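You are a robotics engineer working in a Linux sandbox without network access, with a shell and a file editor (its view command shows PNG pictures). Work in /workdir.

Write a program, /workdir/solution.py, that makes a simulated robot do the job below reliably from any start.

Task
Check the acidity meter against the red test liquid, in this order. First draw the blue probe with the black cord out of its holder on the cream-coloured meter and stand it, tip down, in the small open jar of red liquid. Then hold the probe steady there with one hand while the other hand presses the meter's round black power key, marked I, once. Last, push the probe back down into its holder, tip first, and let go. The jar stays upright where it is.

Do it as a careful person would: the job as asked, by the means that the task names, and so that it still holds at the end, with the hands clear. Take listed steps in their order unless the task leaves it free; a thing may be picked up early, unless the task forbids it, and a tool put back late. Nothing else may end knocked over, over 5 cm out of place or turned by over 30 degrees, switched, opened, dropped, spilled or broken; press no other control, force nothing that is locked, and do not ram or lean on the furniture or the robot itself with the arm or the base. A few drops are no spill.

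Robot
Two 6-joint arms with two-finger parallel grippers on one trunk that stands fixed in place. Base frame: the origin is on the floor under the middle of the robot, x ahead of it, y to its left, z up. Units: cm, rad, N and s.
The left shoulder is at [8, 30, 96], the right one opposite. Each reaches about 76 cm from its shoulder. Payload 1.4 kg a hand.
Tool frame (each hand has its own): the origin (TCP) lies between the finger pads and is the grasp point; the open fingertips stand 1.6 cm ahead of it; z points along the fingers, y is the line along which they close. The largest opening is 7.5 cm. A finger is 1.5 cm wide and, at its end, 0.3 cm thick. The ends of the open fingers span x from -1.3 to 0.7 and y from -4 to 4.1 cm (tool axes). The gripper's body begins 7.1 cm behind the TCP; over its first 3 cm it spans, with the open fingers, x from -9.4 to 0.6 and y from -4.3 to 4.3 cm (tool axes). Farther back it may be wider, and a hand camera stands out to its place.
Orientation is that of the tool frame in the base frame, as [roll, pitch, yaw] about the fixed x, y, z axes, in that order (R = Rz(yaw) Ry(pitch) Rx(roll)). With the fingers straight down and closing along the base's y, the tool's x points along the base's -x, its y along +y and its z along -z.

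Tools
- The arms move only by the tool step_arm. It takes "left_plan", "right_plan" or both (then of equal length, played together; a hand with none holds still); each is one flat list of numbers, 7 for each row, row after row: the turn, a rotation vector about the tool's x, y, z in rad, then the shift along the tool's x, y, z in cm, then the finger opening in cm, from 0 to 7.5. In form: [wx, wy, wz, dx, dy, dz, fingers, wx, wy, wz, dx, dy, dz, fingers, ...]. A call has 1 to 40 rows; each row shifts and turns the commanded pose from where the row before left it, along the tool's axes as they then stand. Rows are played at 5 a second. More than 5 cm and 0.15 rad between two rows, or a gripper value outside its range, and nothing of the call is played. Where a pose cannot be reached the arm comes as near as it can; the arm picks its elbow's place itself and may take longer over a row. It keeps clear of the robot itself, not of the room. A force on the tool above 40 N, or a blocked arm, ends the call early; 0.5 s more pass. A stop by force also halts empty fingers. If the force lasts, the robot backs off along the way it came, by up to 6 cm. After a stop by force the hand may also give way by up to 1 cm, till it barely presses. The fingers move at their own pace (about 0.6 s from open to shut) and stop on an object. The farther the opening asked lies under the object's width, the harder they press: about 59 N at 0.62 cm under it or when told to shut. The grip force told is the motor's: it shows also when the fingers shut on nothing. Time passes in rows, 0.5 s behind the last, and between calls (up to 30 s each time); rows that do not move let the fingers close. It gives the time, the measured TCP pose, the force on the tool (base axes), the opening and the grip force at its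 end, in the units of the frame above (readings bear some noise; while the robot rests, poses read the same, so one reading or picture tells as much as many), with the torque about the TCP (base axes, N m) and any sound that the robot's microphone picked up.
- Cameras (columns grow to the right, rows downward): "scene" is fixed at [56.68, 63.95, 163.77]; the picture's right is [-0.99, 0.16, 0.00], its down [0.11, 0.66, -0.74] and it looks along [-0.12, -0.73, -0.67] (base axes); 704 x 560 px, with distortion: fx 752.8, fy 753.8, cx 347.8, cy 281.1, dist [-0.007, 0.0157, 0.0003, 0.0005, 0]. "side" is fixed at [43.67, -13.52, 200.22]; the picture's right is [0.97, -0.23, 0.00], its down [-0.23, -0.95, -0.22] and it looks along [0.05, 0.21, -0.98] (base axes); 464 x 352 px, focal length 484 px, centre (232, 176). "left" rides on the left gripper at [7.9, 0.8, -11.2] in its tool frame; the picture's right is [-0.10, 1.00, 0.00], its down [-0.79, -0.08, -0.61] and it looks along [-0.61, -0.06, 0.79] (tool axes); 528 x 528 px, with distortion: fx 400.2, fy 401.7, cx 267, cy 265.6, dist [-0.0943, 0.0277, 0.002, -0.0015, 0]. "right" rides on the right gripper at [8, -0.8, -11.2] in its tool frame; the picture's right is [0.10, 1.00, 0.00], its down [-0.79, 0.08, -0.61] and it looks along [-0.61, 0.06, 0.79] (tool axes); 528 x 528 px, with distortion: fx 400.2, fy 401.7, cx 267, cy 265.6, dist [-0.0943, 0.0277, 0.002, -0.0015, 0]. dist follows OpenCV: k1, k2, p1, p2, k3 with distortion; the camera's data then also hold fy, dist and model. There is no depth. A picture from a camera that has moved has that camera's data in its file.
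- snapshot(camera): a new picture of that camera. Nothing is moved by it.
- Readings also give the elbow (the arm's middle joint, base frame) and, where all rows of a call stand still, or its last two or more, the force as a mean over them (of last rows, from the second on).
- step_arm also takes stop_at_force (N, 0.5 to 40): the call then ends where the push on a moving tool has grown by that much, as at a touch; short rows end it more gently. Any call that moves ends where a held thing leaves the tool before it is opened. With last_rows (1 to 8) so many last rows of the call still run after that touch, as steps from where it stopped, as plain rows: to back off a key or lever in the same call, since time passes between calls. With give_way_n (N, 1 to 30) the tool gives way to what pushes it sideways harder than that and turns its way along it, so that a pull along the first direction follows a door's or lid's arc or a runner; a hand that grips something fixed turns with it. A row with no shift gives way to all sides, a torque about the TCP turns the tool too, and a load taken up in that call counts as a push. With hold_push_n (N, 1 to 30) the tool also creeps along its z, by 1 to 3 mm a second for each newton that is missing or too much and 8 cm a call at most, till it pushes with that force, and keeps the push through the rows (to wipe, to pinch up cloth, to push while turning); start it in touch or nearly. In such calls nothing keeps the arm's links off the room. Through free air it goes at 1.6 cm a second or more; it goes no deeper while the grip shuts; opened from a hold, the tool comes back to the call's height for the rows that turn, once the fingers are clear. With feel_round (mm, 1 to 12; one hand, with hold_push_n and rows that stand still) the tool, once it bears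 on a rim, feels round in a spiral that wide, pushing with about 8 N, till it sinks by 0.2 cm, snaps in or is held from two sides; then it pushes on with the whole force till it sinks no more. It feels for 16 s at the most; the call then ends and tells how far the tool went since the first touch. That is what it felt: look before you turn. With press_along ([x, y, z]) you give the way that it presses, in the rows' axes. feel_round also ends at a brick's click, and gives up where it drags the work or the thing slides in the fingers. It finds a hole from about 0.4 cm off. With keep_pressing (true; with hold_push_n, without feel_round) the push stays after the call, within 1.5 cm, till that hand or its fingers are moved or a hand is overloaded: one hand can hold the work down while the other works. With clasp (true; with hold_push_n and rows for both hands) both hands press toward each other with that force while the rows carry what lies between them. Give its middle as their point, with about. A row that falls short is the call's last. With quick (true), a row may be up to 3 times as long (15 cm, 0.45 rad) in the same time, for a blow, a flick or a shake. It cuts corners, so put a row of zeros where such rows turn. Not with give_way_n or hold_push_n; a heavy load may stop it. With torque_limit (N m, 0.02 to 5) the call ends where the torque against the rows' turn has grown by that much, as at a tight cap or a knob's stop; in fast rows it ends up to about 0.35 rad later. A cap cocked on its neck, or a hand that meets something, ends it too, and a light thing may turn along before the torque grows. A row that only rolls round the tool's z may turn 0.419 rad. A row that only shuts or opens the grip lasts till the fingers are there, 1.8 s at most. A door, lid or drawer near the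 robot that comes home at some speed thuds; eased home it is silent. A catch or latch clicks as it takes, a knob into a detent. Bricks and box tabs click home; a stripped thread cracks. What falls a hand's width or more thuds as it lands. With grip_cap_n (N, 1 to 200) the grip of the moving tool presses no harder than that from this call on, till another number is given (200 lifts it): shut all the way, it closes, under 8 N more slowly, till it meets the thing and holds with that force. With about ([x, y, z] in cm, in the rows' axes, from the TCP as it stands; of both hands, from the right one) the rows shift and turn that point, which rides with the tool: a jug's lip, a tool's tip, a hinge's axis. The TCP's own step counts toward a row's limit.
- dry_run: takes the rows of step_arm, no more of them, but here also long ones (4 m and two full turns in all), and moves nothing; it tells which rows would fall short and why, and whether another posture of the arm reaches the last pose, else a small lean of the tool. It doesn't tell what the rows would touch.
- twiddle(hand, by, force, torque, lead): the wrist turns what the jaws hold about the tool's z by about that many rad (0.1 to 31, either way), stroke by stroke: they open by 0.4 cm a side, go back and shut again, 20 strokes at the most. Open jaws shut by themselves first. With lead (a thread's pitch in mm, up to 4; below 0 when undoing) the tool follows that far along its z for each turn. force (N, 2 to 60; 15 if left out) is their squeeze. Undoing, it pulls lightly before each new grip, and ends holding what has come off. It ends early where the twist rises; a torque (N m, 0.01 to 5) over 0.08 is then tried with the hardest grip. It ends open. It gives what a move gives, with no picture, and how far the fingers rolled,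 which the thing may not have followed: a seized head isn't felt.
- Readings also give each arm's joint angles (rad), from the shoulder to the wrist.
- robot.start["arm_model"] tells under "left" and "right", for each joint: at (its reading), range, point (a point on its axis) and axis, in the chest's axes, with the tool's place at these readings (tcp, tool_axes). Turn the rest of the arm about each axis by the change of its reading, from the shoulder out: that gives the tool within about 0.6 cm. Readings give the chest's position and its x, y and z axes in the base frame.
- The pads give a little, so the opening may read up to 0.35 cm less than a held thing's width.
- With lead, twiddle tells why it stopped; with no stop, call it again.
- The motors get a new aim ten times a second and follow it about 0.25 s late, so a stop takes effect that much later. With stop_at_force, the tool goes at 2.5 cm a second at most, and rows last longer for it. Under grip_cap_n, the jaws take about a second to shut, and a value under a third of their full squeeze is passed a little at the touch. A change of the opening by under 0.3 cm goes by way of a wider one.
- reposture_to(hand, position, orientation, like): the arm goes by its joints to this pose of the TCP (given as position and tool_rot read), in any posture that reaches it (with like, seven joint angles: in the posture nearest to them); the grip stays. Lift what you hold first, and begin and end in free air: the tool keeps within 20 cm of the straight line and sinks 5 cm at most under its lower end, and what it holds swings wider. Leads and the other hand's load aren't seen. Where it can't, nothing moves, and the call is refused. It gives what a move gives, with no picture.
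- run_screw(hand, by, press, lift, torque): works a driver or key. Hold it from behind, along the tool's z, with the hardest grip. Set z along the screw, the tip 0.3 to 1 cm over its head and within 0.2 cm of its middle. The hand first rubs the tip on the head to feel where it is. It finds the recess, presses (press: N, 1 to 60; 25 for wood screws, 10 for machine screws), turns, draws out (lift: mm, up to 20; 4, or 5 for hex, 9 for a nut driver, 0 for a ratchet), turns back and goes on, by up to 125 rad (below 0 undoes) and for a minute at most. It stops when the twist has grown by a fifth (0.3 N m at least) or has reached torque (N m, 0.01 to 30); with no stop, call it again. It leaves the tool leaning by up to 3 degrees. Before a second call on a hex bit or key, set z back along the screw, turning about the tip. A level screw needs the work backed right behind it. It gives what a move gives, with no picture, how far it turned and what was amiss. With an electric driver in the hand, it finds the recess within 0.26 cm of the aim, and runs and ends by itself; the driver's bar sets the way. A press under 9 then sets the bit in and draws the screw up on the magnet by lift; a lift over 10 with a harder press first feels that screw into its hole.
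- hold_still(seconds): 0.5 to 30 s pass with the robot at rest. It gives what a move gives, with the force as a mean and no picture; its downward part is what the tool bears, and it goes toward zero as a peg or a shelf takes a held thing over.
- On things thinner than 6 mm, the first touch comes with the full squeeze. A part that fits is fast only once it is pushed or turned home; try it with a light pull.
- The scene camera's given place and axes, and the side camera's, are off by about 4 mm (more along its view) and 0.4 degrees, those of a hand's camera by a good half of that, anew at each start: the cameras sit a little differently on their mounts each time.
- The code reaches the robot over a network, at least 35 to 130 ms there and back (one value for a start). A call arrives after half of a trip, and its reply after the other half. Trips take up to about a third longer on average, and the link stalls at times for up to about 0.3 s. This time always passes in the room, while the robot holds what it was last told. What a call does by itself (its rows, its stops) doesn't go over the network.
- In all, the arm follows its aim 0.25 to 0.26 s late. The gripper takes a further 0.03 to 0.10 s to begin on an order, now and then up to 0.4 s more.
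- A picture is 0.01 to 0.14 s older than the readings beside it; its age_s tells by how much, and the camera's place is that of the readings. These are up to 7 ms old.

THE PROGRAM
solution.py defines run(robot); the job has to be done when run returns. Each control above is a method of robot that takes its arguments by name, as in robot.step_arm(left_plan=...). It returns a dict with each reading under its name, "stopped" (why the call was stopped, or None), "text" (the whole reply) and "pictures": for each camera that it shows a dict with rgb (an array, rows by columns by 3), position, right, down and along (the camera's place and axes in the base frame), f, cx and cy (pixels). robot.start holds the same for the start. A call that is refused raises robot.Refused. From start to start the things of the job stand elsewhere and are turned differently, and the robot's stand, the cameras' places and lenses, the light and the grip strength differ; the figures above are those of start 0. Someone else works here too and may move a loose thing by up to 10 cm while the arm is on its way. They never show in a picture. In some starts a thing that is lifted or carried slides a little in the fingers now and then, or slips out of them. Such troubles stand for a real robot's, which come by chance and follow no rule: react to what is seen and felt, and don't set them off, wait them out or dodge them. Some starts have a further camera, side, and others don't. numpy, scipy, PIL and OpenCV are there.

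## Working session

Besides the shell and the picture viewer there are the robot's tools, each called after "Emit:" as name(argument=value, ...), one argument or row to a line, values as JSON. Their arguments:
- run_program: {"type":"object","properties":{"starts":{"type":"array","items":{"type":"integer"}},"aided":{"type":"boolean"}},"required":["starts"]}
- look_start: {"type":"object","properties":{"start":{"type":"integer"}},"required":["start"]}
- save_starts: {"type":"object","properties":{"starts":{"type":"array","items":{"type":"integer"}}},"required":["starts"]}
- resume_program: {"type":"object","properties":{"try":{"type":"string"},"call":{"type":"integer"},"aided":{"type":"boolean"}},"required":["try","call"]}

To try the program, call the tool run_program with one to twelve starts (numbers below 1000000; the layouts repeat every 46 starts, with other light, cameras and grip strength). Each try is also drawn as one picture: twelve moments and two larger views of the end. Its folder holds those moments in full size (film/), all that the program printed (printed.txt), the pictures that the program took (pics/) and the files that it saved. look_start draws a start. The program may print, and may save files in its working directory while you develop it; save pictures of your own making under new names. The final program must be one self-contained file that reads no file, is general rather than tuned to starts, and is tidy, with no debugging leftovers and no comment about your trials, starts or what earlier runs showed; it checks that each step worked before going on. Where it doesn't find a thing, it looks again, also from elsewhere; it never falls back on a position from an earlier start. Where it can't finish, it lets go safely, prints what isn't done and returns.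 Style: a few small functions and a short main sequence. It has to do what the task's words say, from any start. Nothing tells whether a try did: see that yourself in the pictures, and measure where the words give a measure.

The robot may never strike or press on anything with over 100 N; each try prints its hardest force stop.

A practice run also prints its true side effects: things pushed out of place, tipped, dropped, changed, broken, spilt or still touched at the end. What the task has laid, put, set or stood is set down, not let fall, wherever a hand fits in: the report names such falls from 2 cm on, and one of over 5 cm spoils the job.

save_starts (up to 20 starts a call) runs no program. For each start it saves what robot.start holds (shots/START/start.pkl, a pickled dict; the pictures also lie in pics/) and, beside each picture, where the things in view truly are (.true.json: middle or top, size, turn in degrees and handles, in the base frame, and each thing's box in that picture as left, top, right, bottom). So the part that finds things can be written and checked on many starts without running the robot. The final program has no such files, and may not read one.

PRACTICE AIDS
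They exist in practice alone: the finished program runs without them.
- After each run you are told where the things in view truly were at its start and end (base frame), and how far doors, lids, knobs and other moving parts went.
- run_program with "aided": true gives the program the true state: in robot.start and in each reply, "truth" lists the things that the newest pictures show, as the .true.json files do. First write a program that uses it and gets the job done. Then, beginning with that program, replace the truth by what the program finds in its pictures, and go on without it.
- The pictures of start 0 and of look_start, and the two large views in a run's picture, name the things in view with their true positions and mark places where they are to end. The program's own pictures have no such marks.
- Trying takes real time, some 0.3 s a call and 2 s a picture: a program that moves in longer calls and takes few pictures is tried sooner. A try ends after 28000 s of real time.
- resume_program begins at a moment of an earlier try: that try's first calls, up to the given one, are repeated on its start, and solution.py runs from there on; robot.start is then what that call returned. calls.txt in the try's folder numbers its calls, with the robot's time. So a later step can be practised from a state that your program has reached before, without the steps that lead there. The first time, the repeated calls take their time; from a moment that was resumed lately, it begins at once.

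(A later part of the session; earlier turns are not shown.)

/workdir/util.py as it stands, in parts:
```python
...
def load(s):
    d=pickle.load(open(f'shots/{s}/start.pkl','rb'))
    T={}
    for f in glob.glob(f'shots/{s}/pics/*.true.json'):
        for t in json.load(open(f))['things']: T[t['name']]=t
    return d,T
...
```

```bash
cd /workdir; cat src/e_job.py src/z_debug.py make.py lg.sh
```

```text
# ---------------------------------------------------------------- planning

DEPTHS = np.array([-1.3, 0.3, 1.8, 3.5, 5.3, HOLDER_RIM - HOLDER_FLOOR])  # of the tip under the holder's rim
TIPS = np.array([(0.75, 1.25, 1.7), (0.75, -1.25, 1.7)])  # corners of the finger that presses and the one that rests
ANY_GRIP = (0.15, 0.3, 0.3)  # a grip's style: its pitch, its depth, and by how much the pitch may differ


def grip(spin, pitch, depth):
    """The tool's pose on the probe's cap, in the probe's frame; depth: the cap's place along the fingers."""
    return about(Z, spin) @ frame(GRIP * Z) @ pitched(pitch) @ frame(np.multiply.outer(-depth, Z))


def backed(rise, lengths):
    """Shifts of the tool backward and, by the angles `rise`, upward."""
    way = np.outer(np.cos(rise), Z) + np.outer(abs(np.sin(rise)), X)
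    return frame(-way[:, None] * np.array(lengths)[:, None])


def holder_path(cell, arm, spin, lean):
    """Probe poses down the holder. It leans towards the arm by a share of the holder's play."""
    inside = np.maximum(DEPTHS, 0) / 2
    tilt = abs(lean[:, None]) * np.minimum(0.16, 0.22 / (inside + 0.01))
    return (frame(cell.meter[:3, 3] + np.outer(HOLDER_RIM - inside, Z)) @ about(Z, arm.heading(cell.meter[:3, 3]))
            @ about(Y, -tilt) @ about(Z, spin[:, None]) @ frame(np.outer(inside - DEPTHS, Z)))


def choose_carrier(cell):
    """The hand that takes the probe out and back, and its grip. The left is best: the key is on the right."""
    options = []
    for arm, handicap in ((cell.left, 0), (cell.right, 10)):
        def poses(x):
            path = holder_path(cell, arm, x[:, 0], x[:, 1]) @ grip(0, 0.2 + x[:, 2], 0.3 + x[:, 3])[:, None]
            return np.concatenate([path, path[:, -1:] @ backed(x[:, 4], (3.5, 7))], 1)
        with suppress(Trouble):
            _, x, cost = cell.choose(arm, poses, [0.6, 1, 0.45, 0.6, 1.2])
            options.append((cost + handicap, arm, (0.2 + x[2], 0.3 + x[3], 0)))
    if not options:
        raise Trouble('the holder is out of reach')
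    return min(options, key=lambda option: option[0])[1:]


def way_into_holder(cell, arm, spin=0.0, freedom=0.6):
    """Tool poses that bring the held probe from over the holder down to its floor."""
    def poses(x):
        path = holder_path(cell, arm, spin + x[:, 0], x[:, 1]) @ np.linalg.inv(arm.held)
        return np.concatenate([path, path[:, -1:] @ backed(x[:, 2], (3.5, 7))], 1)
    return cell.choose(arm, poses, [freedom, 1, 1.2])[0][:-2]


def way_into_jar(cell, arm):
    """Tool poses that bring the held probe from over the jar down to its floor."""
    def poses(x):
        stand = (frame(cell.jar[:3, 3] + 3.5 * Z) @ about(Z, arm.heading(cell.jar[:3, 3]) + x[:, 0])
                 @ about(Y, x[:, 1]) @ frame(-3.5 * Z) @ np.linalg.inv(arm.held))
        return frame(np.outer((JAR_RIM + 1.3, 5, JAR_FLOOR + 0.5), Z)) @ stand[:, None]
    return cell.choose(arm, poses, [1.0, 0.18])[0]


def way_to_probe(cell, arm, style):
    """Tool poses from before the standing probe to its cap, and the probe's pose in the hand there."""
    axis, (pitch, depth, freedom) = cell.probe[:3, 2], style
    probe = frame(cell.probe[:3, 3]) @ turn(unit(np.cross(Z, axis)) * np.arccos(axis[2].clip(-1, 1)))

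    def poses(x):
        on = probe @ grip(arm.heading(probe[:3, 3]) + x[:, 0], pitch + x[:, 1], depth)
        return on[:, None] @ backed(x[:, 2], (6, 3, 0))
    way, x, _ = cell.choose(arm, poses, [1.0, freedom, 1.2])
    return way, np.linalg.inv(grip(0, pitch + x[1], depth))


def on_key(cell, arm):
    """The tool's pose with one fingertip on the case and the other raised a little over the power key."""
    face = cell.meter @ FACE

    def poses(x):
        hand = about(Z, arm.heading(face[:3, 3]) + x[:, 0]) @ pitched(0.46 + abs(x[:, 1]))
        nx, ny, _ = (face[:3, 2] @ hand[:, :3, :3]).T
        spot = frame(apply(face, np.outer(x[:, 2], X) - 0.15 * Z))
        flat = spot @ hand @ about(Z, np.arctan(ny / nx)) @ frame(-TIPS[0])
        rolled = flat @ frame(TIPS[1]) @ about(Z, 0.16 / np.hypot(nx, ny)) @ frame(-TIPS[1])
        return frame(0.7 * Z) @ rolled[:, None]
    return frame(-0.7 * Z) @ cell.choose(arm, poses, [0.6, 0.3, 0.25], lambda x: 300 * x[:, 2] ** 2)[0][0]


# ---------------------------------------------------------------- where the probe is

def in_holder(cell, probe, deeper=-0.5):
    """Whether the probe passes through the holder's mouth, its tip deeper than so far under the rim."""
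    tip, axis = probe[:3, 3] - apply(cell.meter, HOLDER_RIM * Z), probe[:3, 2]
    return axis[2] > 0.8 and -tip[2] > deeper and np.hypot(*(tip - axis * min(tip[2], 0) / axis[2])[:2]) < 0.75


def in_jar(cell, probe, deeper=-1.0):
    tip = probe[:3, 3] - apply(cell.jar, JAR_RIM * Z)
    return probe[2, 2] > 0.8 and -tip[2] > deeper and np.hypot(*tip[:2]) < 2.3


def sights(cell, place):
    """Points for a camera to keep in view while the probe is at this place."""
    mast = np.array([(x, -x, z) for z in (0, 5, 10, 15) for x in (1, -1)]) + np.r_[place[:2], BENCH]
    if np.hypot(*(place - cell.meter[:3, 3])[:2]) > 3:
        return mast
    return np.vstack([apply(cell.meter, CASE), mast * (1, 1, 8 / 15) + (8 + 7 / 15 * BENCH) * Z])


def see_held(cell, arm, free=True):
    """The pose of the held probe. While it hangs free, this also tells how it lies in the hand."""
    pose = see_probe(cell.look(arm, cell.other(arm)), arm.probe(), [1.2, 0.8, 2.5, 0.15, 0.35, 0], GRIP)
    if free:
        arm.held = np.linalg.inv(arm.tool()) @ pose
    return pose


def find_probe(cell, views):
    """The pose of the probe while no hand holds it."""
    guesses = ((cell.meter @ frame(HOLDER_FLOOR * Z), [0.8, 0.8, 0.5, 0.1, 0.1, 0]),
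               (cell.jar @ frame(JAR_FLOOR * Z), [1.2, 1.2, 0.4, 0.45, 0.45, 0]))
    for guess, spread in guesses:
        with suppress(Trouble):
            return see_probe(views, guess, spread, 3.5)
    raise Trouble('the probe is not to be seen')


# ---------------------------------------------------------------- handling the probe

def take(cell, arm, style):
    """Grasp the standing probe by its cap."""
    arm.fingers(AJAR)
    for _ in range(4):
        start = way_to_probe(cell, arm, style)[0][0]
        cell.go(arm, start)
        views = cell.look(arm, cell.other(arm))
        views[0].doubt = 0.03
        cell.probe = find_probe(cell, views)
        way, held = way_to_probe(cell, arm, style)
        if np.linalg.norm(way[0, :3, 3] - start[:3, 3]) < 2:
            break
    arm.follow(arm.joints(way[1:])[0], 1.2)
    arm.level(0 * Z, way[-1, 2, 3])
    arm.fingers(0)
    arm.held, cell.probe = held, None
    if not 1.0 < arm.gap < 1.8:
        let_go(cell, arm)
        raise Trouble('the fingers missed the probe')


def let_go(cell, arm):
    """Open the fingers and draw them back from the probe."""
    cell.probe, arm.held = arm.probe(), None
    arm.fingers(AJAR)
    way = cell.choose(arm, lambda x: arm.tool() @ backed(x[:, 0], (3.5, 7)), [1.2])[0]
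    arm.follow(arm.joints(way)[0], 1.2)


def lift_out(cell, arm):
    """Draw the held probe up out of the holder or the jar, till its tip is seen to be clear."""
    probe, rim = arm.probe(), BENCH + HOLDER_RIM
    if in_holder(cell, probe):
        spin = np.arctan2(probe[1, 0], probe[0, 0]) - arm.heading(cell.meter[:3, 3])
        arm.follow(arm.joints(way_into_holder(cell, arm, spin, 0)[-2::-1])[0], 1.0)
    else:
        arm.glide(frame((rim + 1.3 - probe[2, 3]) * Z) @ arm.tool())
    for _ in range(4):
        arm.level(arm.held[:3, 3], rim + 2.4, 0.6)
        if see_held(cell, arm)[2, 3] > rim + 1.2:
            return
    raise Trouble('the probe does not come clear')


def line_up(cell, arm, way, mouth, within, aside):
    """Bring the probe's tip right over a mouth(), in the pose that the way into it begins with."""
    helper, tip, off, tilt = cell.other(arm), None, np.inf, 0
    for _ in range(9):
        if off > 2.5:
            cell.rest(helper)
            cell.travel(arm, arm.above(way(cell, arm)[0], 3.5))
            cell.watch(helper, sights(cell, mouth()), aside)
        else:
            if off > 1.0 or tilt > 0.08:
                arm.glide(frame(1.2 * Z) @ way(cell, arm)[0])
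            arm.level(arm.held[:3, 3], mouth()[2] + 1.2, 0.5)
            arm.centre(arm.held[:3, 3], mouth(), within / 2.5)
        probe = see_held(cell, arm)
        tip = probe[:3, 3] - mouth()
        off, tilt = np.hypot(*tip[:2]), np.linalg.norm(probe[:3, 2] - (way(cell, arm)[0] @ arm.held)[:3, 2])
        if off < within and tilt < 0.08 and 0.2 < tip[2] < 2.2:
            return arm.centre(arm.held[:3, 3], mouth(), within / 1.7)
    if off > 2 * within:
        raise Trouble('the probe does not come into line')


def settle_in_jar(cell, arm, way):
    arm.follow(arm.joints(way)[0], 0.9)
    arm.level(arm.held[:3, 3], BENCH + JAR_FLOOR - 0.2, 0.2, falling=True)
    if not in_jar(cell, see_held(cell, arm, False), JAR_RIM - 1.6):
        raise Trouble('the probe does not stand in the jar')


def stand_in_jar(cell, arm):
    """Carry the probe over the jar and lower it to the jar's floor."""
    for aside in (0, -0.5, 0.5):
        line_up(cell, arm, way_into_jar, lambda: apply(cell.jar, JAR_RIM * Z), 0.7, aside)
        if cell.jar_seen:
            return settle_in_jar(cell, arm, way_into_jar(cell, arm))
    raise Trouble('the jar is not to be seen')


def change_hands(cell, giver, taker, style):
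    """Leave the probe standing in the jar and take it anew."""
    let_go(cell, giver)
    if giver is not taker:
        cell.probe = find_probe(cell, cell.look(giver, taker))
        cell.watch(giver, sights(cell, cell.jar[:3, 3]), 0.3 * taker.side)
    cell.probe = find_probe(cell, cell.look(giver, cell.other(giver)))
    take(cell, taker, style)
    down = way_into_jar(cell, taker)[-1]
    taker.glide(frame(0.8 * Z) @ down, 0.7)
    settle_in_jar(cell, taker, down[None])


def stand_in_holder(cell, arm):
    """Carry the probe to its holder and push it down in."""
    def mouth():  # aimed a little short, as the tip swings outward on its way down
        return apply(cell.meter, HOLDER_RIM * Z) - 0.22 * unit((cell.meter[:3, 3] - arm.base) * (1, 1, 0))
    for aside in (0, -0.4, 0.4):
        line_up(cell, arm, way_into_holder, mouth, 0.2, aside)
        arm.level(arm.held[:3, 3], BENCH + HOLDER_RIM - 1.7)
        if in_holder(cell, see_held(cell, arm), 0.8):
            break
        arm.level(arm.held[:3, 3], BENCH + HOLDER_RIM + 2)
    else:
        raise Trouble('the probe does not go into its holder')
    probe = arm.probe()
    spin = np.arctan2(probe[1, 0], probe[0, 0]) - arm.heading(cell.meter[:3, 3])
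    arm.follow(arm.joints(way_into_holder(cell, arm, spin, 0)[3:])[0], 0.8)
    for _ in range(3):
        arm.level(arm.held[:3, 3], BENCH + HOLDER_FLOOR - 0.05, 0.15, falling=True)
        if in_holder(cell, see_held(cell, arm), DEPTHS[-1] - 0.4):
            return
    raise Trouble('the probe does not go home')


def fetch(cell):
    """Find the probe, take it with the hand that suits the holder best, and draw it out."""
    cell.carrier, cell.style = choose_carrier(cell)
    cell.watch(cell.other(cell.carrier), sights(cell, cell.probe[:3, 3]), 0.4 * cell.carrier.side)
    take(cell, cell.carrier, cell.style)
    lift_out(cell, cell.carrier)


# ---------------------------------------------------------------- the key

def hover(cell, arm):
    """Bring the hand over the power key, where its camera sees the display; tells whether that is on."""
    for _ in range(4):
        key = apply(cell.meter, FACE[:3, 3])
        cell.travel(arm, arm.above(on_key(cell, arm), 6))
        view = cell.look(arm)[0]
        if np.linalg.norm(apply(cell.meter, FACE[:3, 3]) - key) < 0.4:
            break
    return strokes(view, cell.meter) > 3


def press(cell, arm):
    """Rest one finger on the case to steady the hand, and roll the other onto the key till the display answers."""
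    def tips(tool):  # the height of the pressing finger, and where the resting one is
        return apply(np.linalg.inv(cell.meter @ FACE) @ tool, TIPS).reshape(-1, 6)[:, [2, 4, 5]]

    def roll(down, rows=1):
        return 'click' in arm.steer([3, 4, 5], tips, [-down, 0, 0], rows)
    pose = on_key(cell, arm)
    rest = apply(pose, TIPS[1])
    arm.follow([arm.above(pose, 1.2)], 1.2)
    arm.centre(TIPS[1], rest)
    arm.lower(apply(arm.tool(), TIPS[1])[2] - rest[2] + 1.8)
    since_click = int(roll(tips(arm.tool())[0] @ (1, 0, -1) - 0.22, 4))
    shown = strokes(cell.glance(arm), cell.meter)
    for _ in range(25):
        since_click += roll(0.015) or since_click > 0
        before, shown = shown, strokes(cell.glance(arm), cell.meter)
        if since_click > 2 or since_click and abs(shown - before) > 1.2:
            break
    roll(-0.35)
    arm.lower(-5)


def press_key(cell, arm):
    """Press the power key once, and leave the meter time for its reading."""
    arm.fingers(2.2)
    for _ in range(4):
        on = hover(cell, arm)
        cell.was_on = on if cell.was_on is None else cell.was_on
        if on != cell.was_on:
            return cell.robot.hold_still(seconds=6)
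        press(cell, arm)
    raise Trouble('the power key does not answer')


# ---------------------------------------------------------------- the job

def survey(cell):
    """Find the meter, the jar and the probe, and calibrate both arms on the meter."""
    for arm in (cell.left, cell.right):
        rise = max(0, BENCH + 12 - arm.reading[2, 3])
        arm.follow([arm.joints(frame((-0.3 * rise, 0, rise)) @ arm.reading)[0], arm.home], 4)
    cell.meter = cell.seek(find_meter)
    cell.probe = cell.meter @ frame(HOLDER_FLOOR * Z)
    cell.jar = cell.seek(lambda views: find_jar(views, cell.meter @ frame(-22 * X), 32))
    for arm in (cell.left, cell.right):
        for aside in (-0.3, 0.3):
            cell.watch(arm, apply(cell.meter, np.vstack([CASE, DISPLAY])), aside)
            cell.look(arm)
        cell.rest(arm)
        if not arm.sightings:
            raise Trouble(f'the {arm.name} camera does not find the meter')


def measure(cell):
    """Stand the probe in the red liquid, and hold it there with the left hand while the right presses the key."""
    fetch(cell)
    stand_in_jar(cell, cell.carrier)
    if cell.carrier is cell.right or abs(np.linalg.inv(cell.left.held)[2, 3] - GRIP) > 1:
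        change_hands(cell, cell.carrier, cell.left, ANY_GRIP if cell.carrier is cell.right else cell.style)
    press_key(cell, cell.right)


def put_back(cell):
    """Push the probe back into its holder."""
    if cell.left.held is not None:
        cell.watch(cell.right, sights(cell, cell.jar[:3, 3]))
        if cell.carrier is cell.right:
            change_hands(cell, cell.left, cell.right, cell.style)
        lift_out(cell, cell.carrier)
    elif in_holder(cell, cell.probe, DEPTHS[-1] - 0.5):
        return
    else:
        fetch(cell)
    stand_in_holder(cell, cell.carrier)
    clear_hands(cell)
    if not in_holder(cell, cell.probe, DEPTHS[-1] - 0.5):
        raise Trouble('the probe has not stayed in its holder')


def clear_hands(cell):
    """Let go of the probe where it stands safely, draw both arms back and see where the probe is."""
    for arm in (cell.left, cell.right):
        if arm.held is not None:
            arm.fingers(0)
            for stand in (stand_in_jar, stand_in_holder):
                if arm.gap > 0.7 and not (in_jar(cell, arm.probe(), 0) or in_holder(cell, arm.probe(), 0.5)):
                    with suppress(Trouble):
                        stand(cell, arm)
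            if arm.gap > 0.7 and arm.probe()[2, 3] > BENCH + 1.4:
                arm.level(arm.held[:3, 3], BENCH + JAR_FLOOR)
            let_go(cell, arm)
    for arm in (cell.carrier or cell.left, cell.left, cell.right):
        cell.rest(arm)
    if cell.jar is not None:
        cell.probe = cell.seek(lambda views: find_probe(cell, views))


def attempt(cell, step, what):
    """Try a step up to three times, with cleared hands after each failure; tells whether it worked."""
    for _ in range(3):
        try:
            step(cell)
            return True
        except (Trouble, cell.robot.Refused) as trouble:
            why = trouble
        with suppress(Trouble, cell.robot.Refused):
            clear_hands(cell)
    print(f'Not done: {what} ({why}).')
    return False


def run(robot):
    cell = Cell(robot)
    if attempt(cell, survey, 'the whole job'):
        attempt(cell, measure, 'the reading in the red liquid')
        attempt(cell, put_back, 'putting the probe back')

# ================================================================ practice logging
import pickle, time, traceback, functools
np.set_printoptions(precision=2, suppress=True, linewidth=200)
_log = open('log.txt', 'w'); _S = dict(depth=0, truth={}, O=None, cell=None, t=0, n=0, fits=[])
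def LOG(*a): print(f"{_S['n']:3d} {_S['t']:5.0f}", '  ' * _S['depth'], *a, file=_log, flush=True)
class Proxy:
    def __init__(s, r):
        s.r = r; s.start = dict(r.start); s.note(r.start)
        if round(100 * r.start['left_position'][0]) % 2: s.start['pictures'] = {k: v for k, v in r.start['pictures'].items() if k != 'side'}; print('no side')
    def note(s, rep):
        _S['t'] = rep.get('time_s', _S['t'])
        for t in rep.get('truth') or []:
            _S['truth'][t['name']] = t
            if _S['O'] is None and t['name'] == 'meter probe': _S['O'] = np.array(t['centre']) * (1, 1, 0) + (0, 0, 90)
        for l in rep.get('text', '').split('\n'):
            if any(w in l.lower() for w in ('sound', 'click', 'thud', 'beep', 'reach', 'stop', 'left the', 'slip', 'clear of')): LOG('TEXT', l[:300])
    def __getattr__(s, k):
        if k == 'Refused': return s.r.Refused
        def f(*a, **kw):
            _S['n'] += 1; rep = getattr(s.r, k)(*a, **kw); s.note(rep); return rep
        return f
def _rel(p): return p - _S['m0'] if 'm0' in _S else p
def _true(n):
    t = _S['truth'].get(n)
    return '' if t is None or _S['O'] is None else f"TRUE {np.array(t['centre']) - _S['O']} tilt {t.get('tilt')}"
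def _wrap(owner, name, after=None, show=True):
    f = owner[name] if isinstance(owner, dict) else getattr(owner, name)
    @functools.wraps(f)
    def g(*a, **kw):
        if show: LOG(name, *[x.name for x in a if isinstance(x, Arm)])
        _S['depth'] += show
        try: r = f(*a, **kw)
        except Trouble as e:
            if not getattr(e, 'told', 0):
                LOG('TROUBLE', name, e, _S.get('jshare') if name == 'find_jar' else ''); e.told = 1
            raise
        finally: _S['depth'] -= show
        if after: after(r, *a, **kw)
        return r
    owner.__setitem__(name, g) if isinstance(owner, dict) else setattr(owner, name, g)
def _located(r, views, shape, *a, **kw):
    if shape is PROBE and len(views) > 1: LOG('probe', _rel(apply(r[0], 7.5 * Z)), 'tip', _rel(r[0][:3, 3]), 'tilt', round(np.degrees(np.arccos(min(1, r[0][2, 2]))), 1), r[1], _true('meter probe'))
    if shape is FINGERS: LOG('fingers', r[1])
    _S['share'] = r[1]
    if shape is JAR: _S['jshare'] = r[1]
def _yp(t): return np.degrees(Rotation.from_matrix(t[:3, :3]).as_euler('ZYZ')).round() - (0, 90, 0)
def _cal(r, arm, cam, marks):
    LOG('calib', arm.name, _S['share'], 'before', _S['pre'], np.degrees(arm.bias[:6]).round(1), arm.bias[6:])
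_c0 = Arm.calibrate
def _c1(arm, cam, marks):
    _S['pre'] = apply(arm.tool() @ arm.mount @ np.linalg.inv(cam), marks.mean(0)) - marks.mean(0); _c0(arm, cam, marks)
Arm.calibrate = _c1
def _state(arm): return (_rel(arm.tool()[:3, 3] if arm.held is None else apply(arm.tool(), arm.held[:3, 3])), _yp(arm.tool()), 'lag', np.degrees(arm.aim - arm.q).round(1), 'gap', arm.gap)
def _played(r, arm, path, *a, **kw): LOG('  follow', arm.name[0], *_state(arm), 'err', (arm.tool() - arm.tool(path[-1]))[:3, 3])
def _steered(r, arm, joints, *a, **kw): LOG('   steer', arm.name[0], joints, *_state(arm))
def _fm(r, c, views):
    d = c.meter[:3, 3] - _S.setdefault('m0', c.meter[:3, 3].copy())
    if np.linalg.norm(d - _S.get('md', 0)) > 0.08: LOG('METER', d, round(float(np.degrees(np.arctan2(c.meter[1, 0], c.meter[0, 0]))), 1)); _S['md'] = d
_G = globals()
for _n in ('survey choose_carrier take let_go lift_out stand_in_jar stand_in_holder settle_in_jar change_hands press_key put_back line_up press hover pick_up clear_hands fetch measure').split():
    if _n in _G: _wrap(_G, _n)
_wrap(_G, 'see_held', lambda r, c, arm, *a: LOG('held', (np.linalg.inv(r) @ arm.tool())[:3, 3], 'pitch', round(np.degrees(np.arcsin(-(np.linalg.inv(r) @ arm.tool())[2, 2]))), 'gap', arm.gap), False)
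_wrap(_G, 'strokes', lambda r, *a: LOG('ink', round(r, 1), 'key', round(100 * _S['truth'].get('meter power key', {}).get('now', 0))), False)
_wrap(_G, 'locate', _located, False)
_wrap(_G, 'find_jar', lambda r, *a: LOG('jar', None if r is None else _rel(r[:3, 3])[:2], _S.get('jshare'), _true('red buffer jar')), False)
_wrap(Cell, '__init__', lambda r, c, *a: _S.update(cell=c), False)
_wrap(Cell, 'choose', lambda r, c, arm, *a, **k: LOG('  choose', arm.name[0], r[1], 'cost', round(r[2], 1), 'gap', c.clearance(arm, arm.joints(r[0])[0], False).min().round(1), 'spare', arm.joints(r[0])[1].min().round(1)), False)
_wrap(Cell, 'watch'); _wrap(Arm, 'calibrate', _cal, False); _wrap(Arm, 'follow', _played, False); _wrap(Arm, 'steer', _steered, False); _wrap(Cell, 'follow_meter', _fm, False)
_wrap(Arm, 'fingers', lambda r, arm, o: LOG('  gap', arm.name[0], arm.gap), False)
_wrap(_G, 'clear_hands', lambda r, *a: print('cleared', _S['n'], end=' '), False)
_run = run
def run(robot):
    try: _run(Proxy(robot))
    except Exception as e:
        LOG(traceback.format_exc()); print('EXC', repr(e)[:200])
import sys
parts=['a_head','b_vision','c_arm','d_cell','e_job']+(['z_debug'] if 'dbg' in sys.argv else [])
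open('solution.py','w').write(''.join(open(f'src/{p}.py').read() for p in parts).rstrip()+'\n')
#!/bin/bash
# brief log: lg.sh run [pattern-to-drop]
sed '/Traceback/,$d' runs/$1/log.txt | grep -vE "${2:-choose |calib|fingers|watch|  gap |jar \[}" | sed 's/  */ /g; s/\[ /[/g; s/ \]/]/g; s/ lag \[[^]]*\]//; s/ gap [0-9.]*$//; s/ gap [0-9.]* err/ e/' | cut -c1-150
```

```bash
cd /workdir; ls runs | tail -30; ./lg.sh 027_start114 "calib|fingers" | tail -70; ls runs/027_start114 runs/027_start114/film
```

```text
022_start6
023_start10
024_start1
024_start10
024_start41
024_start5
025_start1
025_start10
025_start41
025_start5
026_start10
026_start12
026_start14
026_start17
026_start28
026_start3
026_start4
026_start9
027_start103
027_start105
027_start107
027_start108
027_start110
027_start111
027_start112
027_start113
027_start114
027_start115
027_start116
027_start99
108 234 held [0.33 0.66 9.44] pitch 0
108 234 choose l [0.13 0.05 0.04] cost 29.9 gap 0.7 spare 0.0
109 237 steer l [1] [-0.6 0.24 7.36] [-18. 2. 1.]
110 239 steer l [1] [-0.89 0.43 6.61] [-18. 4. 2.]
111 241 steer l [1] [-0.69 0.44 11.36] [-18. -1. 1.]
112 243 steer l [1] [-0.66 0.43 12.24] [-18. -2. 1.]
113 244 steer l [1] [-0.14 0.17 15.12] [-17. -6. 0.]
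114 246 steer l [3, 4] [-0.49 0.27 11.35] [-18. -1. 1.]
115 247 steer l [3, 4] [-0.47 0.22 10.76] [-18. -1. 1.]
116 249 steer l [3, 4] [-0.42 0.15 11.26] [-18. -1. 1.]
119 249 jar [-28.98 8.1] [0. 0. 0.81] TRUE [-29.2 7.9 3.7] tilt 0
119 249 probe [-0.44 0.29 18.51] tip [-0.13 0.23 11.02] tilt 2.4 [0.52 0.71 0.67] TRUE [-0.3 0.3 15.6] tilt 3
119 249 held [0.23 0.6 9.62] pitch 1
119 249 choose l [0.14 0.09 -0.] cost 24.2 gap 1.0 spare 0.0
120 251 steer l [1] [0.18 0.05 15.49] [-18. -7. 0.]
121 253 steer l [3, 4] [-0.73 0.23 7.91] [-19. 3. 2.]
122 254 steer l [3, 4] [-0.69 0.21 7.85] [-19. 3. 2.]
123 256 steer l [3, 4] [-0.74 0.23 8.09] [-19. 3. 2.]
124 257 steer l [3, 4] [-0.71 0.24 7.23] [-19. 3. 2.]
125 259 steer l [3, 4] [-0.61 0.18 7.44] [-19. 3. 2.]
126 260 steer l [3, 4] [-0.6 0.12 8.29] [-19. 2. 1.]
127 262 steer l [3, 4] [-0.52 0.19 8.35] [-19. 2. 2.]
130 262 jar [-28.98 8.09] [0. 0. 0.83] TRUE [-29.2 7.9 3.7] tilt 0
130 262 probe [-0.42 -0.09 15.62] tip [-0.32 0.04 8.13] tilt 1.3 [0.06 0.62 0.67] TRUE [-0.4 0. 12.8] tilt 1
130 262 held [0.23 0.8 9.79] pitch 2
130 262 choose l [0.17 0.18 0.06] cost 18.8 gap 1.3 spare 0.0
131 264 steer l [1] [-0.35 -0. 9.8] [-19. 0. 1.]
132 266 steer l [3, 4] [-0.46 0.05 8.91] [-19. 1. 1.]
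133 267 steer l [3, 4] [-0.73 0.18 7.6] [-19. 3. 2.]
134 269 steer l [3, 4] [-0.37 -0.03 11.] [-19. -1. 1.]
135 270 steer l [3, 4] [-0.52 0.06 10.39] [-19. 0. 1.]
138 270 jar [-28.97 8.1] [0. 0. 0.81] TRUE [-29.2 7.9 3.7] tilt 0
138 270 probe [-0.85 0.15 17.96] tip [-0.55 0.27 10.47] tilt 2.5 [0.04 0.71 0.67] TRUE [-0.7 0.2 15.1] tilt 2
138 270 held [0.32 0.78 9.66] pitch 2
138 270 choose l [0.16 0.18 0.04] cost 22.0 gap 1.2 spare 0.0
139 273 steer l [1] [-0.65 0.24 9.15] [-19. 2. 1.]
140 274 steer l [3, 4] [-0.52 0.13 8.49] [-19. 2. 2.]
143 274 jar [-29.02 8.08] [0. 0. 0.78] TRUE [-29.2 7.9 3.7] tilt 0
143 274 probe [-0.66 -0.03 15.86] tip [-0.55 0.25 8.36] tilt 2.3 [0.02 0.6 0.65] TRUE [-0.6 0.1 13.] tilt 1
143 274 held [0.39 0.84 9.75] pitch 2
143 274 choose l [0.16 0.18 0.05] cost 20.1 gap 1.2 spare 0.0
144 277 steer l [3, 4] [-0.52 0.13 9.44] [-19. 1. 1.]
145 278 steer l [1] [-0.39 0.04 10.1] [-19. 0. 1.]
146 280 steer l [1] [-0.64 0.25 5.91] [-19. 4. 2.]
147 282 steer l [1] [-0.47 0.11 8.41] [-19. 2. 1.]
148 283 steer l [1] [-0.62 0.19 6.79] [-19. 3. 2.]
149 284 steer l [1] [-0.54 0.14 6.85] [-19. 3. 2.]
150 286 steer l [1] [-0.51 0.12 6.42] [-19. 3. 2.]
153 286 jar [-29. 8.07] [0. 0. 0.86] TRUE [-29.2 7.9 3.7] tilt 0
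153 286 probe [-0.41 0.05 10.99] tip [-0.62 0.3 3.5] tilt 2.5 [0.56 0.69 0.65] TRUE [-0.4 0. 11.] tilt 2
153 286 held [0.34 0.61 12.62] pitch 1
153 286 choose l [0. -0.57 0.05] cost 3.9 gap 1.7 spare 0.9
155 299 follow l [-0.36 0.09 0.89] [-18. 4. 1.] e [0.74 -0.42 -0.09]
158 299 jar [-28.99 8.11] [0. 0. 0.78] TRUE [-29.2 7.9 3.7] tilt 0
158 299 probe [0.25 0.09 8.48] tip [0.1 0.31 0.99] tilt 2.0 [0.33 0.44 0.46] TRUE [0.3 -0.2 8.5] tilt 2
158 299 held [0.35 0.38 12.52] pitch 2
158 299 clear_hands
159 302 gap l 1.44
159 302 let_go left
160 304 gap l 4.54
160 304 choose l [0.82] cost 1.5 gap 2.7 spare 1.5
161 311 follow l [-1.36 0.69 16.57] [-18. 8. 2.] e [2.21 -0.81 -2.47]
162 320 TEXT stops so far: 1
162 320 TEXT stopped in row 40 (left hand): the arm was blocked; the commanded pose is now the measured one
162 320 TROUBLE follow the left arm was stopped: stopped in row 40 (left hand): the arm was blocked; the commanded pose is now the measured one 
162 320 clear_hands
163 321 TEXT left hand out of reach, approached as far as the arm can: row 1 (row 1: joint 3, 4 at its end (1 is at the shoulder); short by 0.4 cm and
163 321 TEXT stops so far: 1
163 321 TROUBLE follow the left arm was stopped: out of reach 
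163 321 put_back
runs/027_start114:
calls.txt
film
film.png
log.txt
pics
printed.txt
solution.py

runs/027_start114/film:
00_0s.png
01_12s.png
02_32s.png
03_67s.png
04_91s.png
05_114s.png
06_134s.png
07_161s.png
08_192s.png
09_247s.png
10_274s.png
11_321s.png
```

```bash
cd /workdir; awk '$1>=92' runs/027_start114/log.txt | grep -v "jar \[" | sed 's/  */ /g' | cut -c1-190 | head -70; tail -8 runs/027_start114/calls.txt | cut -c1-250
```

```text
 93 211 follow l [-0.51 0.04 12.6 ] [-17. -7. -1.] lag [ 0.2 0.5 -0.1 -0.3 -0.4 -0.1] gap 1.44 err [-0.06 -0.13 -0.14]
 93 211 watch right
 93 211 choose r [ 0.05 -0.05 7.41 0.02 0.15] cost 1.5 gap 5.0 spare 1.9
 94 217 follow r [-18.17 -10.64 17.38] [23. 51. 1.] lag [ 0.2 0.3 -0. -0.3 0.2 0. ] gap 7.49 err [ 0.2 -0.01 0.07]
 97 217 calib right [0.98] before [-0.09 0.02 -0.14] [ 0.7 0.3 0.6 1.7 2.1 -4.2] [0.83 0.46 0.33]
 97 217 probe [-1.8 0.02 22.8 ] tip [-0.97 -0.48 15.36] tilt 7.5 [0.56 0.71 0.62] TRUE [-1.5 -0.2 19.9] tilt 8
 97 217 held [-0.02 0.72 9.33] pitch 0 gap 1.44
 97 217 choose l [ 0.14 -0. -0. ] cost 32.7 gap 0.5 spare 0.0
 97 217 choose l [ 0.13 -0. 0.08] cost 32.7 gap 0.5 spare 0.1
 98 224 follow l [-0.21 -0.09 10.18] [-18. 0. 1.] lag [ 0.3 0.3 -0.8 1.2 0.4 0. ] gap 1.44 err [ 0.06 -0.18 -0.31]
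 99 225 steer l [1] [-0.26 -0.11 10.01] [-18. 0. 1.] lag [ 0.3 0.5 -0.5 0.8 0.3 0.1] gap 1.44
100 227 steer l [1] [-0.33 -0.1 7.92] [-18. 2. 2.] lag [ 0.3 0.5 -2.6 1.6 0.3 -0. ] gap 1.44
101 229 steer l [1] [-0.28 -0.12 8.87] [-18. 1. 1.] lag [ 0.2 -0.6 -0.5 0.5 0.1 0.2] gap 1.44
102 230 steer l [3, 4] [-0.34 -0.04 7.82] [-18. 2. 1.] lag [ 0.3 -1.3 -0.5 0.1 -0.2 0.1] gap 1.44
103 232 steer l [3, 4] [-0.33 -0.03 9.78] [-18. 0. 1.] lag [ 0.2 0.1 -0.5 0.3 -0.4 0.2] gap 1.44
104 233 steer l [3, 4] [-0.33 0. 10.7 ] [-18. 0. 1.] lag [ 0.2 0.8 -0.5 0.3 -0.7 0.1] gap 1.44
105 234 steer l [3, 4] [-0.28 0.05 10.81] [-18. -1. 1.] lag [ 0.2 0.8 -0.5 0.2 -0.6 0.1] gap 1.44
106 234 METER [-0.29 0.02 0. ] 1.3
108 234 calib right [0.97] before [ 0.02 -0.01 -0.02] [ 0.6 0.3 0.6 1.8 2.1 -4.2] [0.82 0.5 0.33]
108 234 probe [-0.6 0.27 18.16] tip [-0.5 0.25 10.66] tilt 0.8 [0.54 0.71 0.62] TRUE [-0.6 0.2 15.2] tilt 1
108 234 held [0.33 0.66 9.44] pitch 0 gap 1.44
108 234 choose l [0.13 0.05 0.04] cost 29.9 gap 0.7 spare 0.0
109 237 steer l [1] [-0.6 0.24 7.36] [-18. 2. 1.] lag [ 0.3 0.3 -3.3 1.2 -0.3 0.2] gap 1.44
110 239 steer l [1] [-0.89 0.43 6.61] [-18. 4. 2.] lag [ 0.2 -2.3 -0.5 -1.8 -0.4 0.2] gap 1.44
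111 241 steer l [1] [-0.69 0.44 11.36] [-18. -1. 1.] lag [ 0.2 -0.4 -0.5 -0.5 -0.5 -0. ] gap 1.44
112 243 steer l [1] [-0.66 0.43 12.24] [-18. -2. 1.] lag [ 0.2 0.7 -0.5 -0.1 -0.3 0. ] gap 1.44
113 244 steer l [1] [-0.14 0.17 15.12] [-17. -6. 0.] lag [ 0.2 2.8 -1.3 3.9 -0.3 -0. ] gap 1.44
114 246 steer l [3, 4] [-0.49 0.27 11.35] [-18. -1. 1.] lag [ 0.2 0.4 -0.5 1.6 -0. 0. ] gap 1.44
115 247 steer l [3, 4] [-0.47 0.22 10.76] [-18. -1. 1.] lag [ 0.2 -0.1 -0.5 1.4 0.1 -0. ] gap 1.44
116 249 steer l [3, 4] [-0.42 0.15 11.26] [-18. -1. 1.] lag [ 0.2 0.2 -0.5 1.7 0.4 0. ] gap 1.44
119 249 calib right [0.99] before [-0.01 -0.03 -0.02] [ 0.6 0.3 0.6 1.7 2.1 -4.3] [0.81 0.52 0.34]
119 249 probe [-0.44 0.29 18.51] tip [-0.13 0.23 11.02] tilt 2.4 [0.52 0.71 0.67] TRUE [-0.3 0.3 15.6] tilt 3
119 249 held [0.23 0.6 9.62] pitch 1 gap 1.44
119 249 choose l [ 0.14 0.09 -0. ] cost 24.2 gap 1.0 spare 0.0
120 251 steer l [1] [ 0.18 0.05 15.49] [-18. -7. 0.] lag [ 0.2 3.3 -0.8 5.1 0.4 -0. ] gap 1.44
121 253 steer l [3, 4] [-0.73 0.23 7.91] [-19. 3. 2.] lag [ 0.2 -0.9 -0.5 1.6 0.4 0.1] gap 1.44
122 254 steer l [3, 4] [-0.69 0.21 7.85] [-19. 3. 2.] lag [ 0.2 -1. -0.5 1.1 0.3 0. ] gap 1.44
123 256 steer l [3, 4] [-0.74 0.23 8.09] [-19. 3. 2.] lag [ 0.2 -0.8 -0.5 0.4 0.4 0.1] gap 1.44
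124 257 steer l [3, 4] [-0.71 0.24 7.23] [-19. 3. 2.] lag [ 0.2 -1.5 -0.5 -0.3 0.4 -0. ] gap 1.44
125 259 steer l [3, 4] [-0.61 0.18 7.44] [-19. 3. 2.] lag [ 0.2 -1.4 -0.5 -0.5 0.4 -0. ] gap 1.44
126 260 steer l [3, 4] [-0.6 0.12 8.29] [-19. 2. 1.] lag [ 0.3 -0.8 -0.5 -0.6 0.5 0. ] gap 1.44
127 262 steer l [3, 4] [-0.52 0.19 8.35] [-19. 2. 2.] lag [ 0.2 -0.8 -0.5 -0.7 0.4 -0. ] gap 1.44
130 262 calib right [0.97] before [ 0.01 -0.01 -0.03] [ 0.6 0.3 0.5 1.8 2.1 -4.2] [0.81 0.52 0.35]
130 262 probe [-0.42 -0.09 15.62] tip [-0.32 0.04 8.13] tilt 1.3 [0.06 0.62 0.67] TRUE [-0.4 0. 12.8] tilt 1
130 262 held [0.23 0.8 9.79] pitch 2 gap 1.44
130 262 choose l [0.17 0.18 0.06] cost 18.8 gap 1.3 spare 0.0
131 264 steer l [1] [-0.35 -0. 9.8 ] [-19. 0. 1.] lag [ 0.2 -0.3 -0.5 -0.5 0.3 -0. ] gap 1.44
132 266 steer l [3, 4] [-0.46 0.05 8.91] [-19. 1. 1.] lag [ 0.2 -0.8 -0.5 -0.4 0.4 -0. ] gap 1.44
133 267 steer l [3, 4] [-0.73 0.18 7.6 ] [-19. 3. 2.] lag [ 0.2 -1.4 -0.5 -1.3 0.2 -0. ] gap 1.44
134 269 steer l [3, 4] [-0.37 -0.03 11. ] [-19. -1. 1.] lag [ 0.1 0.6 -0.5 0.2 -0.2 0. ] gap 1.44
135 270 steer l [3, 4] [-0.52 0.06 10.39] [-19. 0. 1.] lag [ 0.2 0.4 -0.5 0.1 0.1 -0.1] gap 1.44
138 270 calib right [0.98] before [ 0.01 -0.02 -0.02] [ 0.6 0.4 0.5 1.8 2.1 -4.3] [0.81 0.51 0.34]
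138 270 probe [-0.85 0.15 17.96] tip [-0.55 0.27 10.47] tilt 2.5 [0.04 0.71 0.67] TRUE [-0.7 0.2 15.1] tilt 2
138 270 held [0.32 0.78 9.66] pitch 2 gap 1.44
138 270 choose l [0.16 0.18 0.04] cost 22.0 gap 1.2 spare 0.0
139 273 steer l [1] [-0.65 0.24 9.15] [-19. 2. 1.] lag [ 0.2 1.2 -2.9 1. -0. -0. ] gap 1.44
140 274 steer l [3, 4] [-0.52 0.13 8.49] [-19. 2. 2.] lag [ 0.2 -0.7 -0.5 -0.3 -0.1 -0. ] gap 1.44
143 274 calib right [0.98] before [-0. -0.01 -0.01] [ 0.6 0.4 0.5 1.8 2.1 -4.3] [0.81 0.52 0.35]
143 274 probe [-0.66 -0.03 15.86] tip [-0.55 0.25 8.36] tilt 2.3 [0.02 0.6 0.65] TRUE [-0.6 0.1 13. ] tilt 1
143 274 held [0.39 0.84 9.75] pitch 2 gap 1.44
143 274 choose l [0.16 0.18 0.05] cost 20.1 gap 1.2 spare 0.0
144 277 steer l [3, 4] [-0.52 0.13 9.44] [-19. 1. 1.] lag [ 0.2 0. -0.5 0.1 0.2 0.1] gap 1.44
145 278 steer l [1] [-0.39 0.04 10.1 ] [-19. 0. 1.] lag [ 0.2 0.9 -0.5 0.8 0.2 0.1] gap 1.44
146 280 steer l [1] [-0.64 0.25 5.91] [-19. 4. 2.] lag [ 0.1 -1.4 -0.5 -0.8 0.1 0. ] gap 1.44
147 282 steer l [1] [-0.47 0.11 8.41] [-19. 2. 1.] lag [ 0.1 0. -0.5 0.1 -0. 0. ] gap 1.44
148 283 steer l [1] [-0.62 0.19 6.79] [-19. 3. 2.] lag [ 0.2 -0.5 -0.5 -0.6 0.2 0. ] gap 1.44
149 284 steer l [1] [-0.54 0.14 6.85] [-19. 3. 2.] lag [ 0.1 -0.3 -0.5 -0.2 -0. 0.1] gap 1.44
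150 286 steer l [1] [-0.51 0.12 6.42] [-19. 3. 2.] lag [ 0.2 -0.3 -0.5 -0.1 0.1 0. ] gap 1.44
153 286 calib right [0.97] before [ 0.01 -0.03 -0.01] [ 0.6 0.4 0.5 1.8 2. -4.3] [0.81 0.54 0.37]
153 286 probe [-0.41 0.05 10.99] tip [-0.62 0.3 3.5 ] tilt 2.5 [0.56 0.69 0.65] TRUE [-0.4 0. 11. ] tilt 2
156 298.9 s snapshot
157 299.4 s snapshot
158 299.6 s snapshot
159 301.7 s step_arm
160 303.7 s step_arm
161 310.6 s step_arm
162 320.5 s step_arm
163 321.3 s step_arm
```

View /workdir/runs/027_start114/film/11_321s.png

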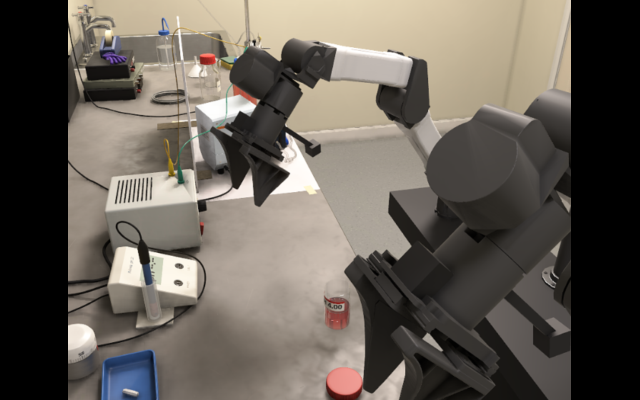

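```bash
cd /workdir; python - <<'E'
import pickle
s=pickle.load(open('shots/0/start.pkl','rb'))
for j in s['arm_model']['left']['joints'] if 'joints' in s['arm_model']['left'] else s['arm_model']['left']:
    print(j)
E
grep -h "spare" runs/02[67]*/log.txt | awk '{print $NF}' | sort -n | uniq -c | head -20; grep -A3 "^16[23]" runs/027_start114/log.txt | cut -c1-400
```

```text
at
range
point
axis
slides
tcp
tool_axes
      1 -0.3
      1 -0.2
      6 0.0
      5 0.1
      2 0.2
      1 0.3
      2 0.4
      1 0.5
      3 0.6
      4 0.7
      5 0.8
     10 0.9
     13 1.0
     17 1.1
     10 1.2
      8 1.3
     16 1.4
     29 1.5
     15 1.6
     12 1.7
162   320      TEXT stops so far: 1
162   320      TEXT stopped in row 40 (left hand): the arm was blocked; the commanded pose is now the measured one
162   320      TROUBLE follow the left arm was stopped: stopped in row 40 (left hand): the arm was blocked; the commanded pose is now the measured one 
162   320  clear_hands
163   321    TEXT left hand out of reach, approached as far as the arm can: row 1 (row 1: joint 3, 4 at its end (1 is at the shoulder); short by 0.4 cm and 0.0 rad)
163   321    TEXT stops so far: 1
163   321    TROUBLE follow the left arm was stopped: out of reach 
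163   321  put_back
```

```bash
cd /workdir; python - <<'E'
import pickle,numpy as np
s=pickle.load(open('shots/0/start.pkl','rb'))
m=s['arm_model']['left']
print(m['at'],m['range'],m['slides'])
E
grep -n "spare -\|spare 0.[0-5]" runs/02[67]*/log.txt | sed 's/  */ /g' | cut -c1-150; sed -n '/^15[5-9]/,$p' runs/027_start114/log.txt | sed 's/  */ /g' | cut -c1-200 | head -14; ls runs/027_start114/pics | tail -5
```

```text
[-0.00524, 0.0843, 0.0, 1.52577, 1.52856, 1.57656, -0.00436] [[-2.58309, 3.01942], [-1.53589, 2.05949], [0.0, 0.0], [0.03491, 3.05433], [-1.53589, 1.53589], [0.03491, 3.10669], [-2.05949, 2.05949]] [False, False, False, False, False, False, False]
runs/026_start3/log.txt:32: 24 54 choose l [ 0.04 1. -0.32 0.6 -0.51] cost 22.1 gap 1.3 spare 0.3
runs/026_start3/log.txt:39: 26 64 choose r [-0.01 -0. -0.03] cost 15.5 gap 2.5 spare 0.2
runs/026_start3/log.txt:44: 32 75 choose r [-0.01 0. 0. ] cost 16.7 gap 2.5 spare 0.1
runs/026_start3/log.txt:109: 88 192 choose r [-0.23 -0. -0.02] cost 38.9 gap 0.8 spare 0.2
runs/026_start3/log.txt:115: 93 202 choose r [-0.2 -0. -0.25] cost 88.9 gap 0.7 spare -0.2
runs/026_start3/log.txt:148:123 234 choose r [-0.16 -0. -0.13] cost 90.5 gap 0.8 spare -0.3
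runs/026_start9/log.txt:186:146 271 choose l [ 0.29 1. -0.28 0.59 1.18] cost 29.0 gap 0.4 spare 0.1
runs/027_start114/log.txt:149: 97 217 choose l [ 0.14 -0. -0. ] cost 32.7 gap 0.5 spare 0.0
runs/027_start114/log.txt:150: 97 217 choose l [ 0.13 -0. 0.08] cost 32.7 gap 0.5 spare 0.1
runs/027_start114/log.txt:164:108 234 choose l [0.13 0.05 0.04] cost 29.9 gap 0.7 spare 0.0
runs/027_start114/log.txt:177:119 249 choose l [ 0.14 0.09 -0. ] cost 24.2 gap 1.0 spare 0.0
runs/027_start114/log.txt:190:130 262 choose l [0.17 0.18 0.06] cost 18.8 gap 1.3 spare 0.0
runs/027_start114/log.txt:200:138 270 choose l [0.16 0.18 0.04] cost 22.0 gap 1.2 spare 0.0
runs/027_start114/log.txt:207:143 274 choose l [0.16 0.18 0.05] cost 20.1 gap 1.2 spare 0.0
runs/027_start115/log.txt:39: 26 59 choose l [ 0.11 -0. 0.14] cost 18.7 gap 1.6 spare 0.1
runs/027_start115/log.txt:44: 32 69 choose l [0.1 0. 0.03] cost 19.1 gap 1.6 spare 0.1
runs/027_start115/log.txt:164:127 237 choose l [0.11 0.66 0.23] cost 8.5 gap 1.6 spare 0.5
runs/027_start99/log.txt:39: 26 62 choose r [-0.02 0. -0. ] cost 10.6 gap 2.6 spare 0.4
runs/027_start99/log.txt:44: 32 72 choose r [-0.02 0. -0.04] cost 9.5 gap 2.7 spare 0.4
155 299 follow l [-0.36 0.09 0.89] [-18. 4. 1.] lag [ 0.4 -7.2 19.8 -16.5 1. -0.5] gap 1.44 err [ 0.74 -0.42 -0.09]
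158 299 calib right [0.96] before [ 0.1 -0.17 -0.03] [ 1.2 0.5 0.1 2.1 1.9 -4.9] [ 0.96 -0.16 0.33]
158 299 jar [-28.99 8.11] [0. 0. 0.78] TRUE [-29.2 7.9 3.7] tilt 0
158 299 probe [0.25 0.09 8.48] tip [0.1 0.31 0.99] tilt 2.0 [0.33 0.44 0.46] TRUE [ 0.3 -0.2 8.5] tilt 2
158 299 held [ 0.35 0.38 12.52] pitch 2 gap 1.44
158 299 clear_hands
159 302 gap l 1.44
159 302 let_go left
160 304 gap l 4.54
160 304 choose l [0.82] cost 1.5 gap 2.7 spare 1.5
161 311 follow l [-1.36 0.69 16.57] [-18. 8. 2.] lag [ -0.4 -14.9 25.9 -16. -0.2 0.1] gap 4.54 err [ 2.21 -0.81 -2.47]
162 320 TEXT stops so far: 1
162 320 TEXT stopped in row 40 (left hand): the arm was blocked; the commanded pose is now the measured one
162 320 TROUBLE follow the left arm was stopped: stopped in row 40 (left hand): the arm was blocked; the commanded pose is now the measured one 
180_scene.png
181_left.json
181_left.png
182_right.json
182_right.png
```

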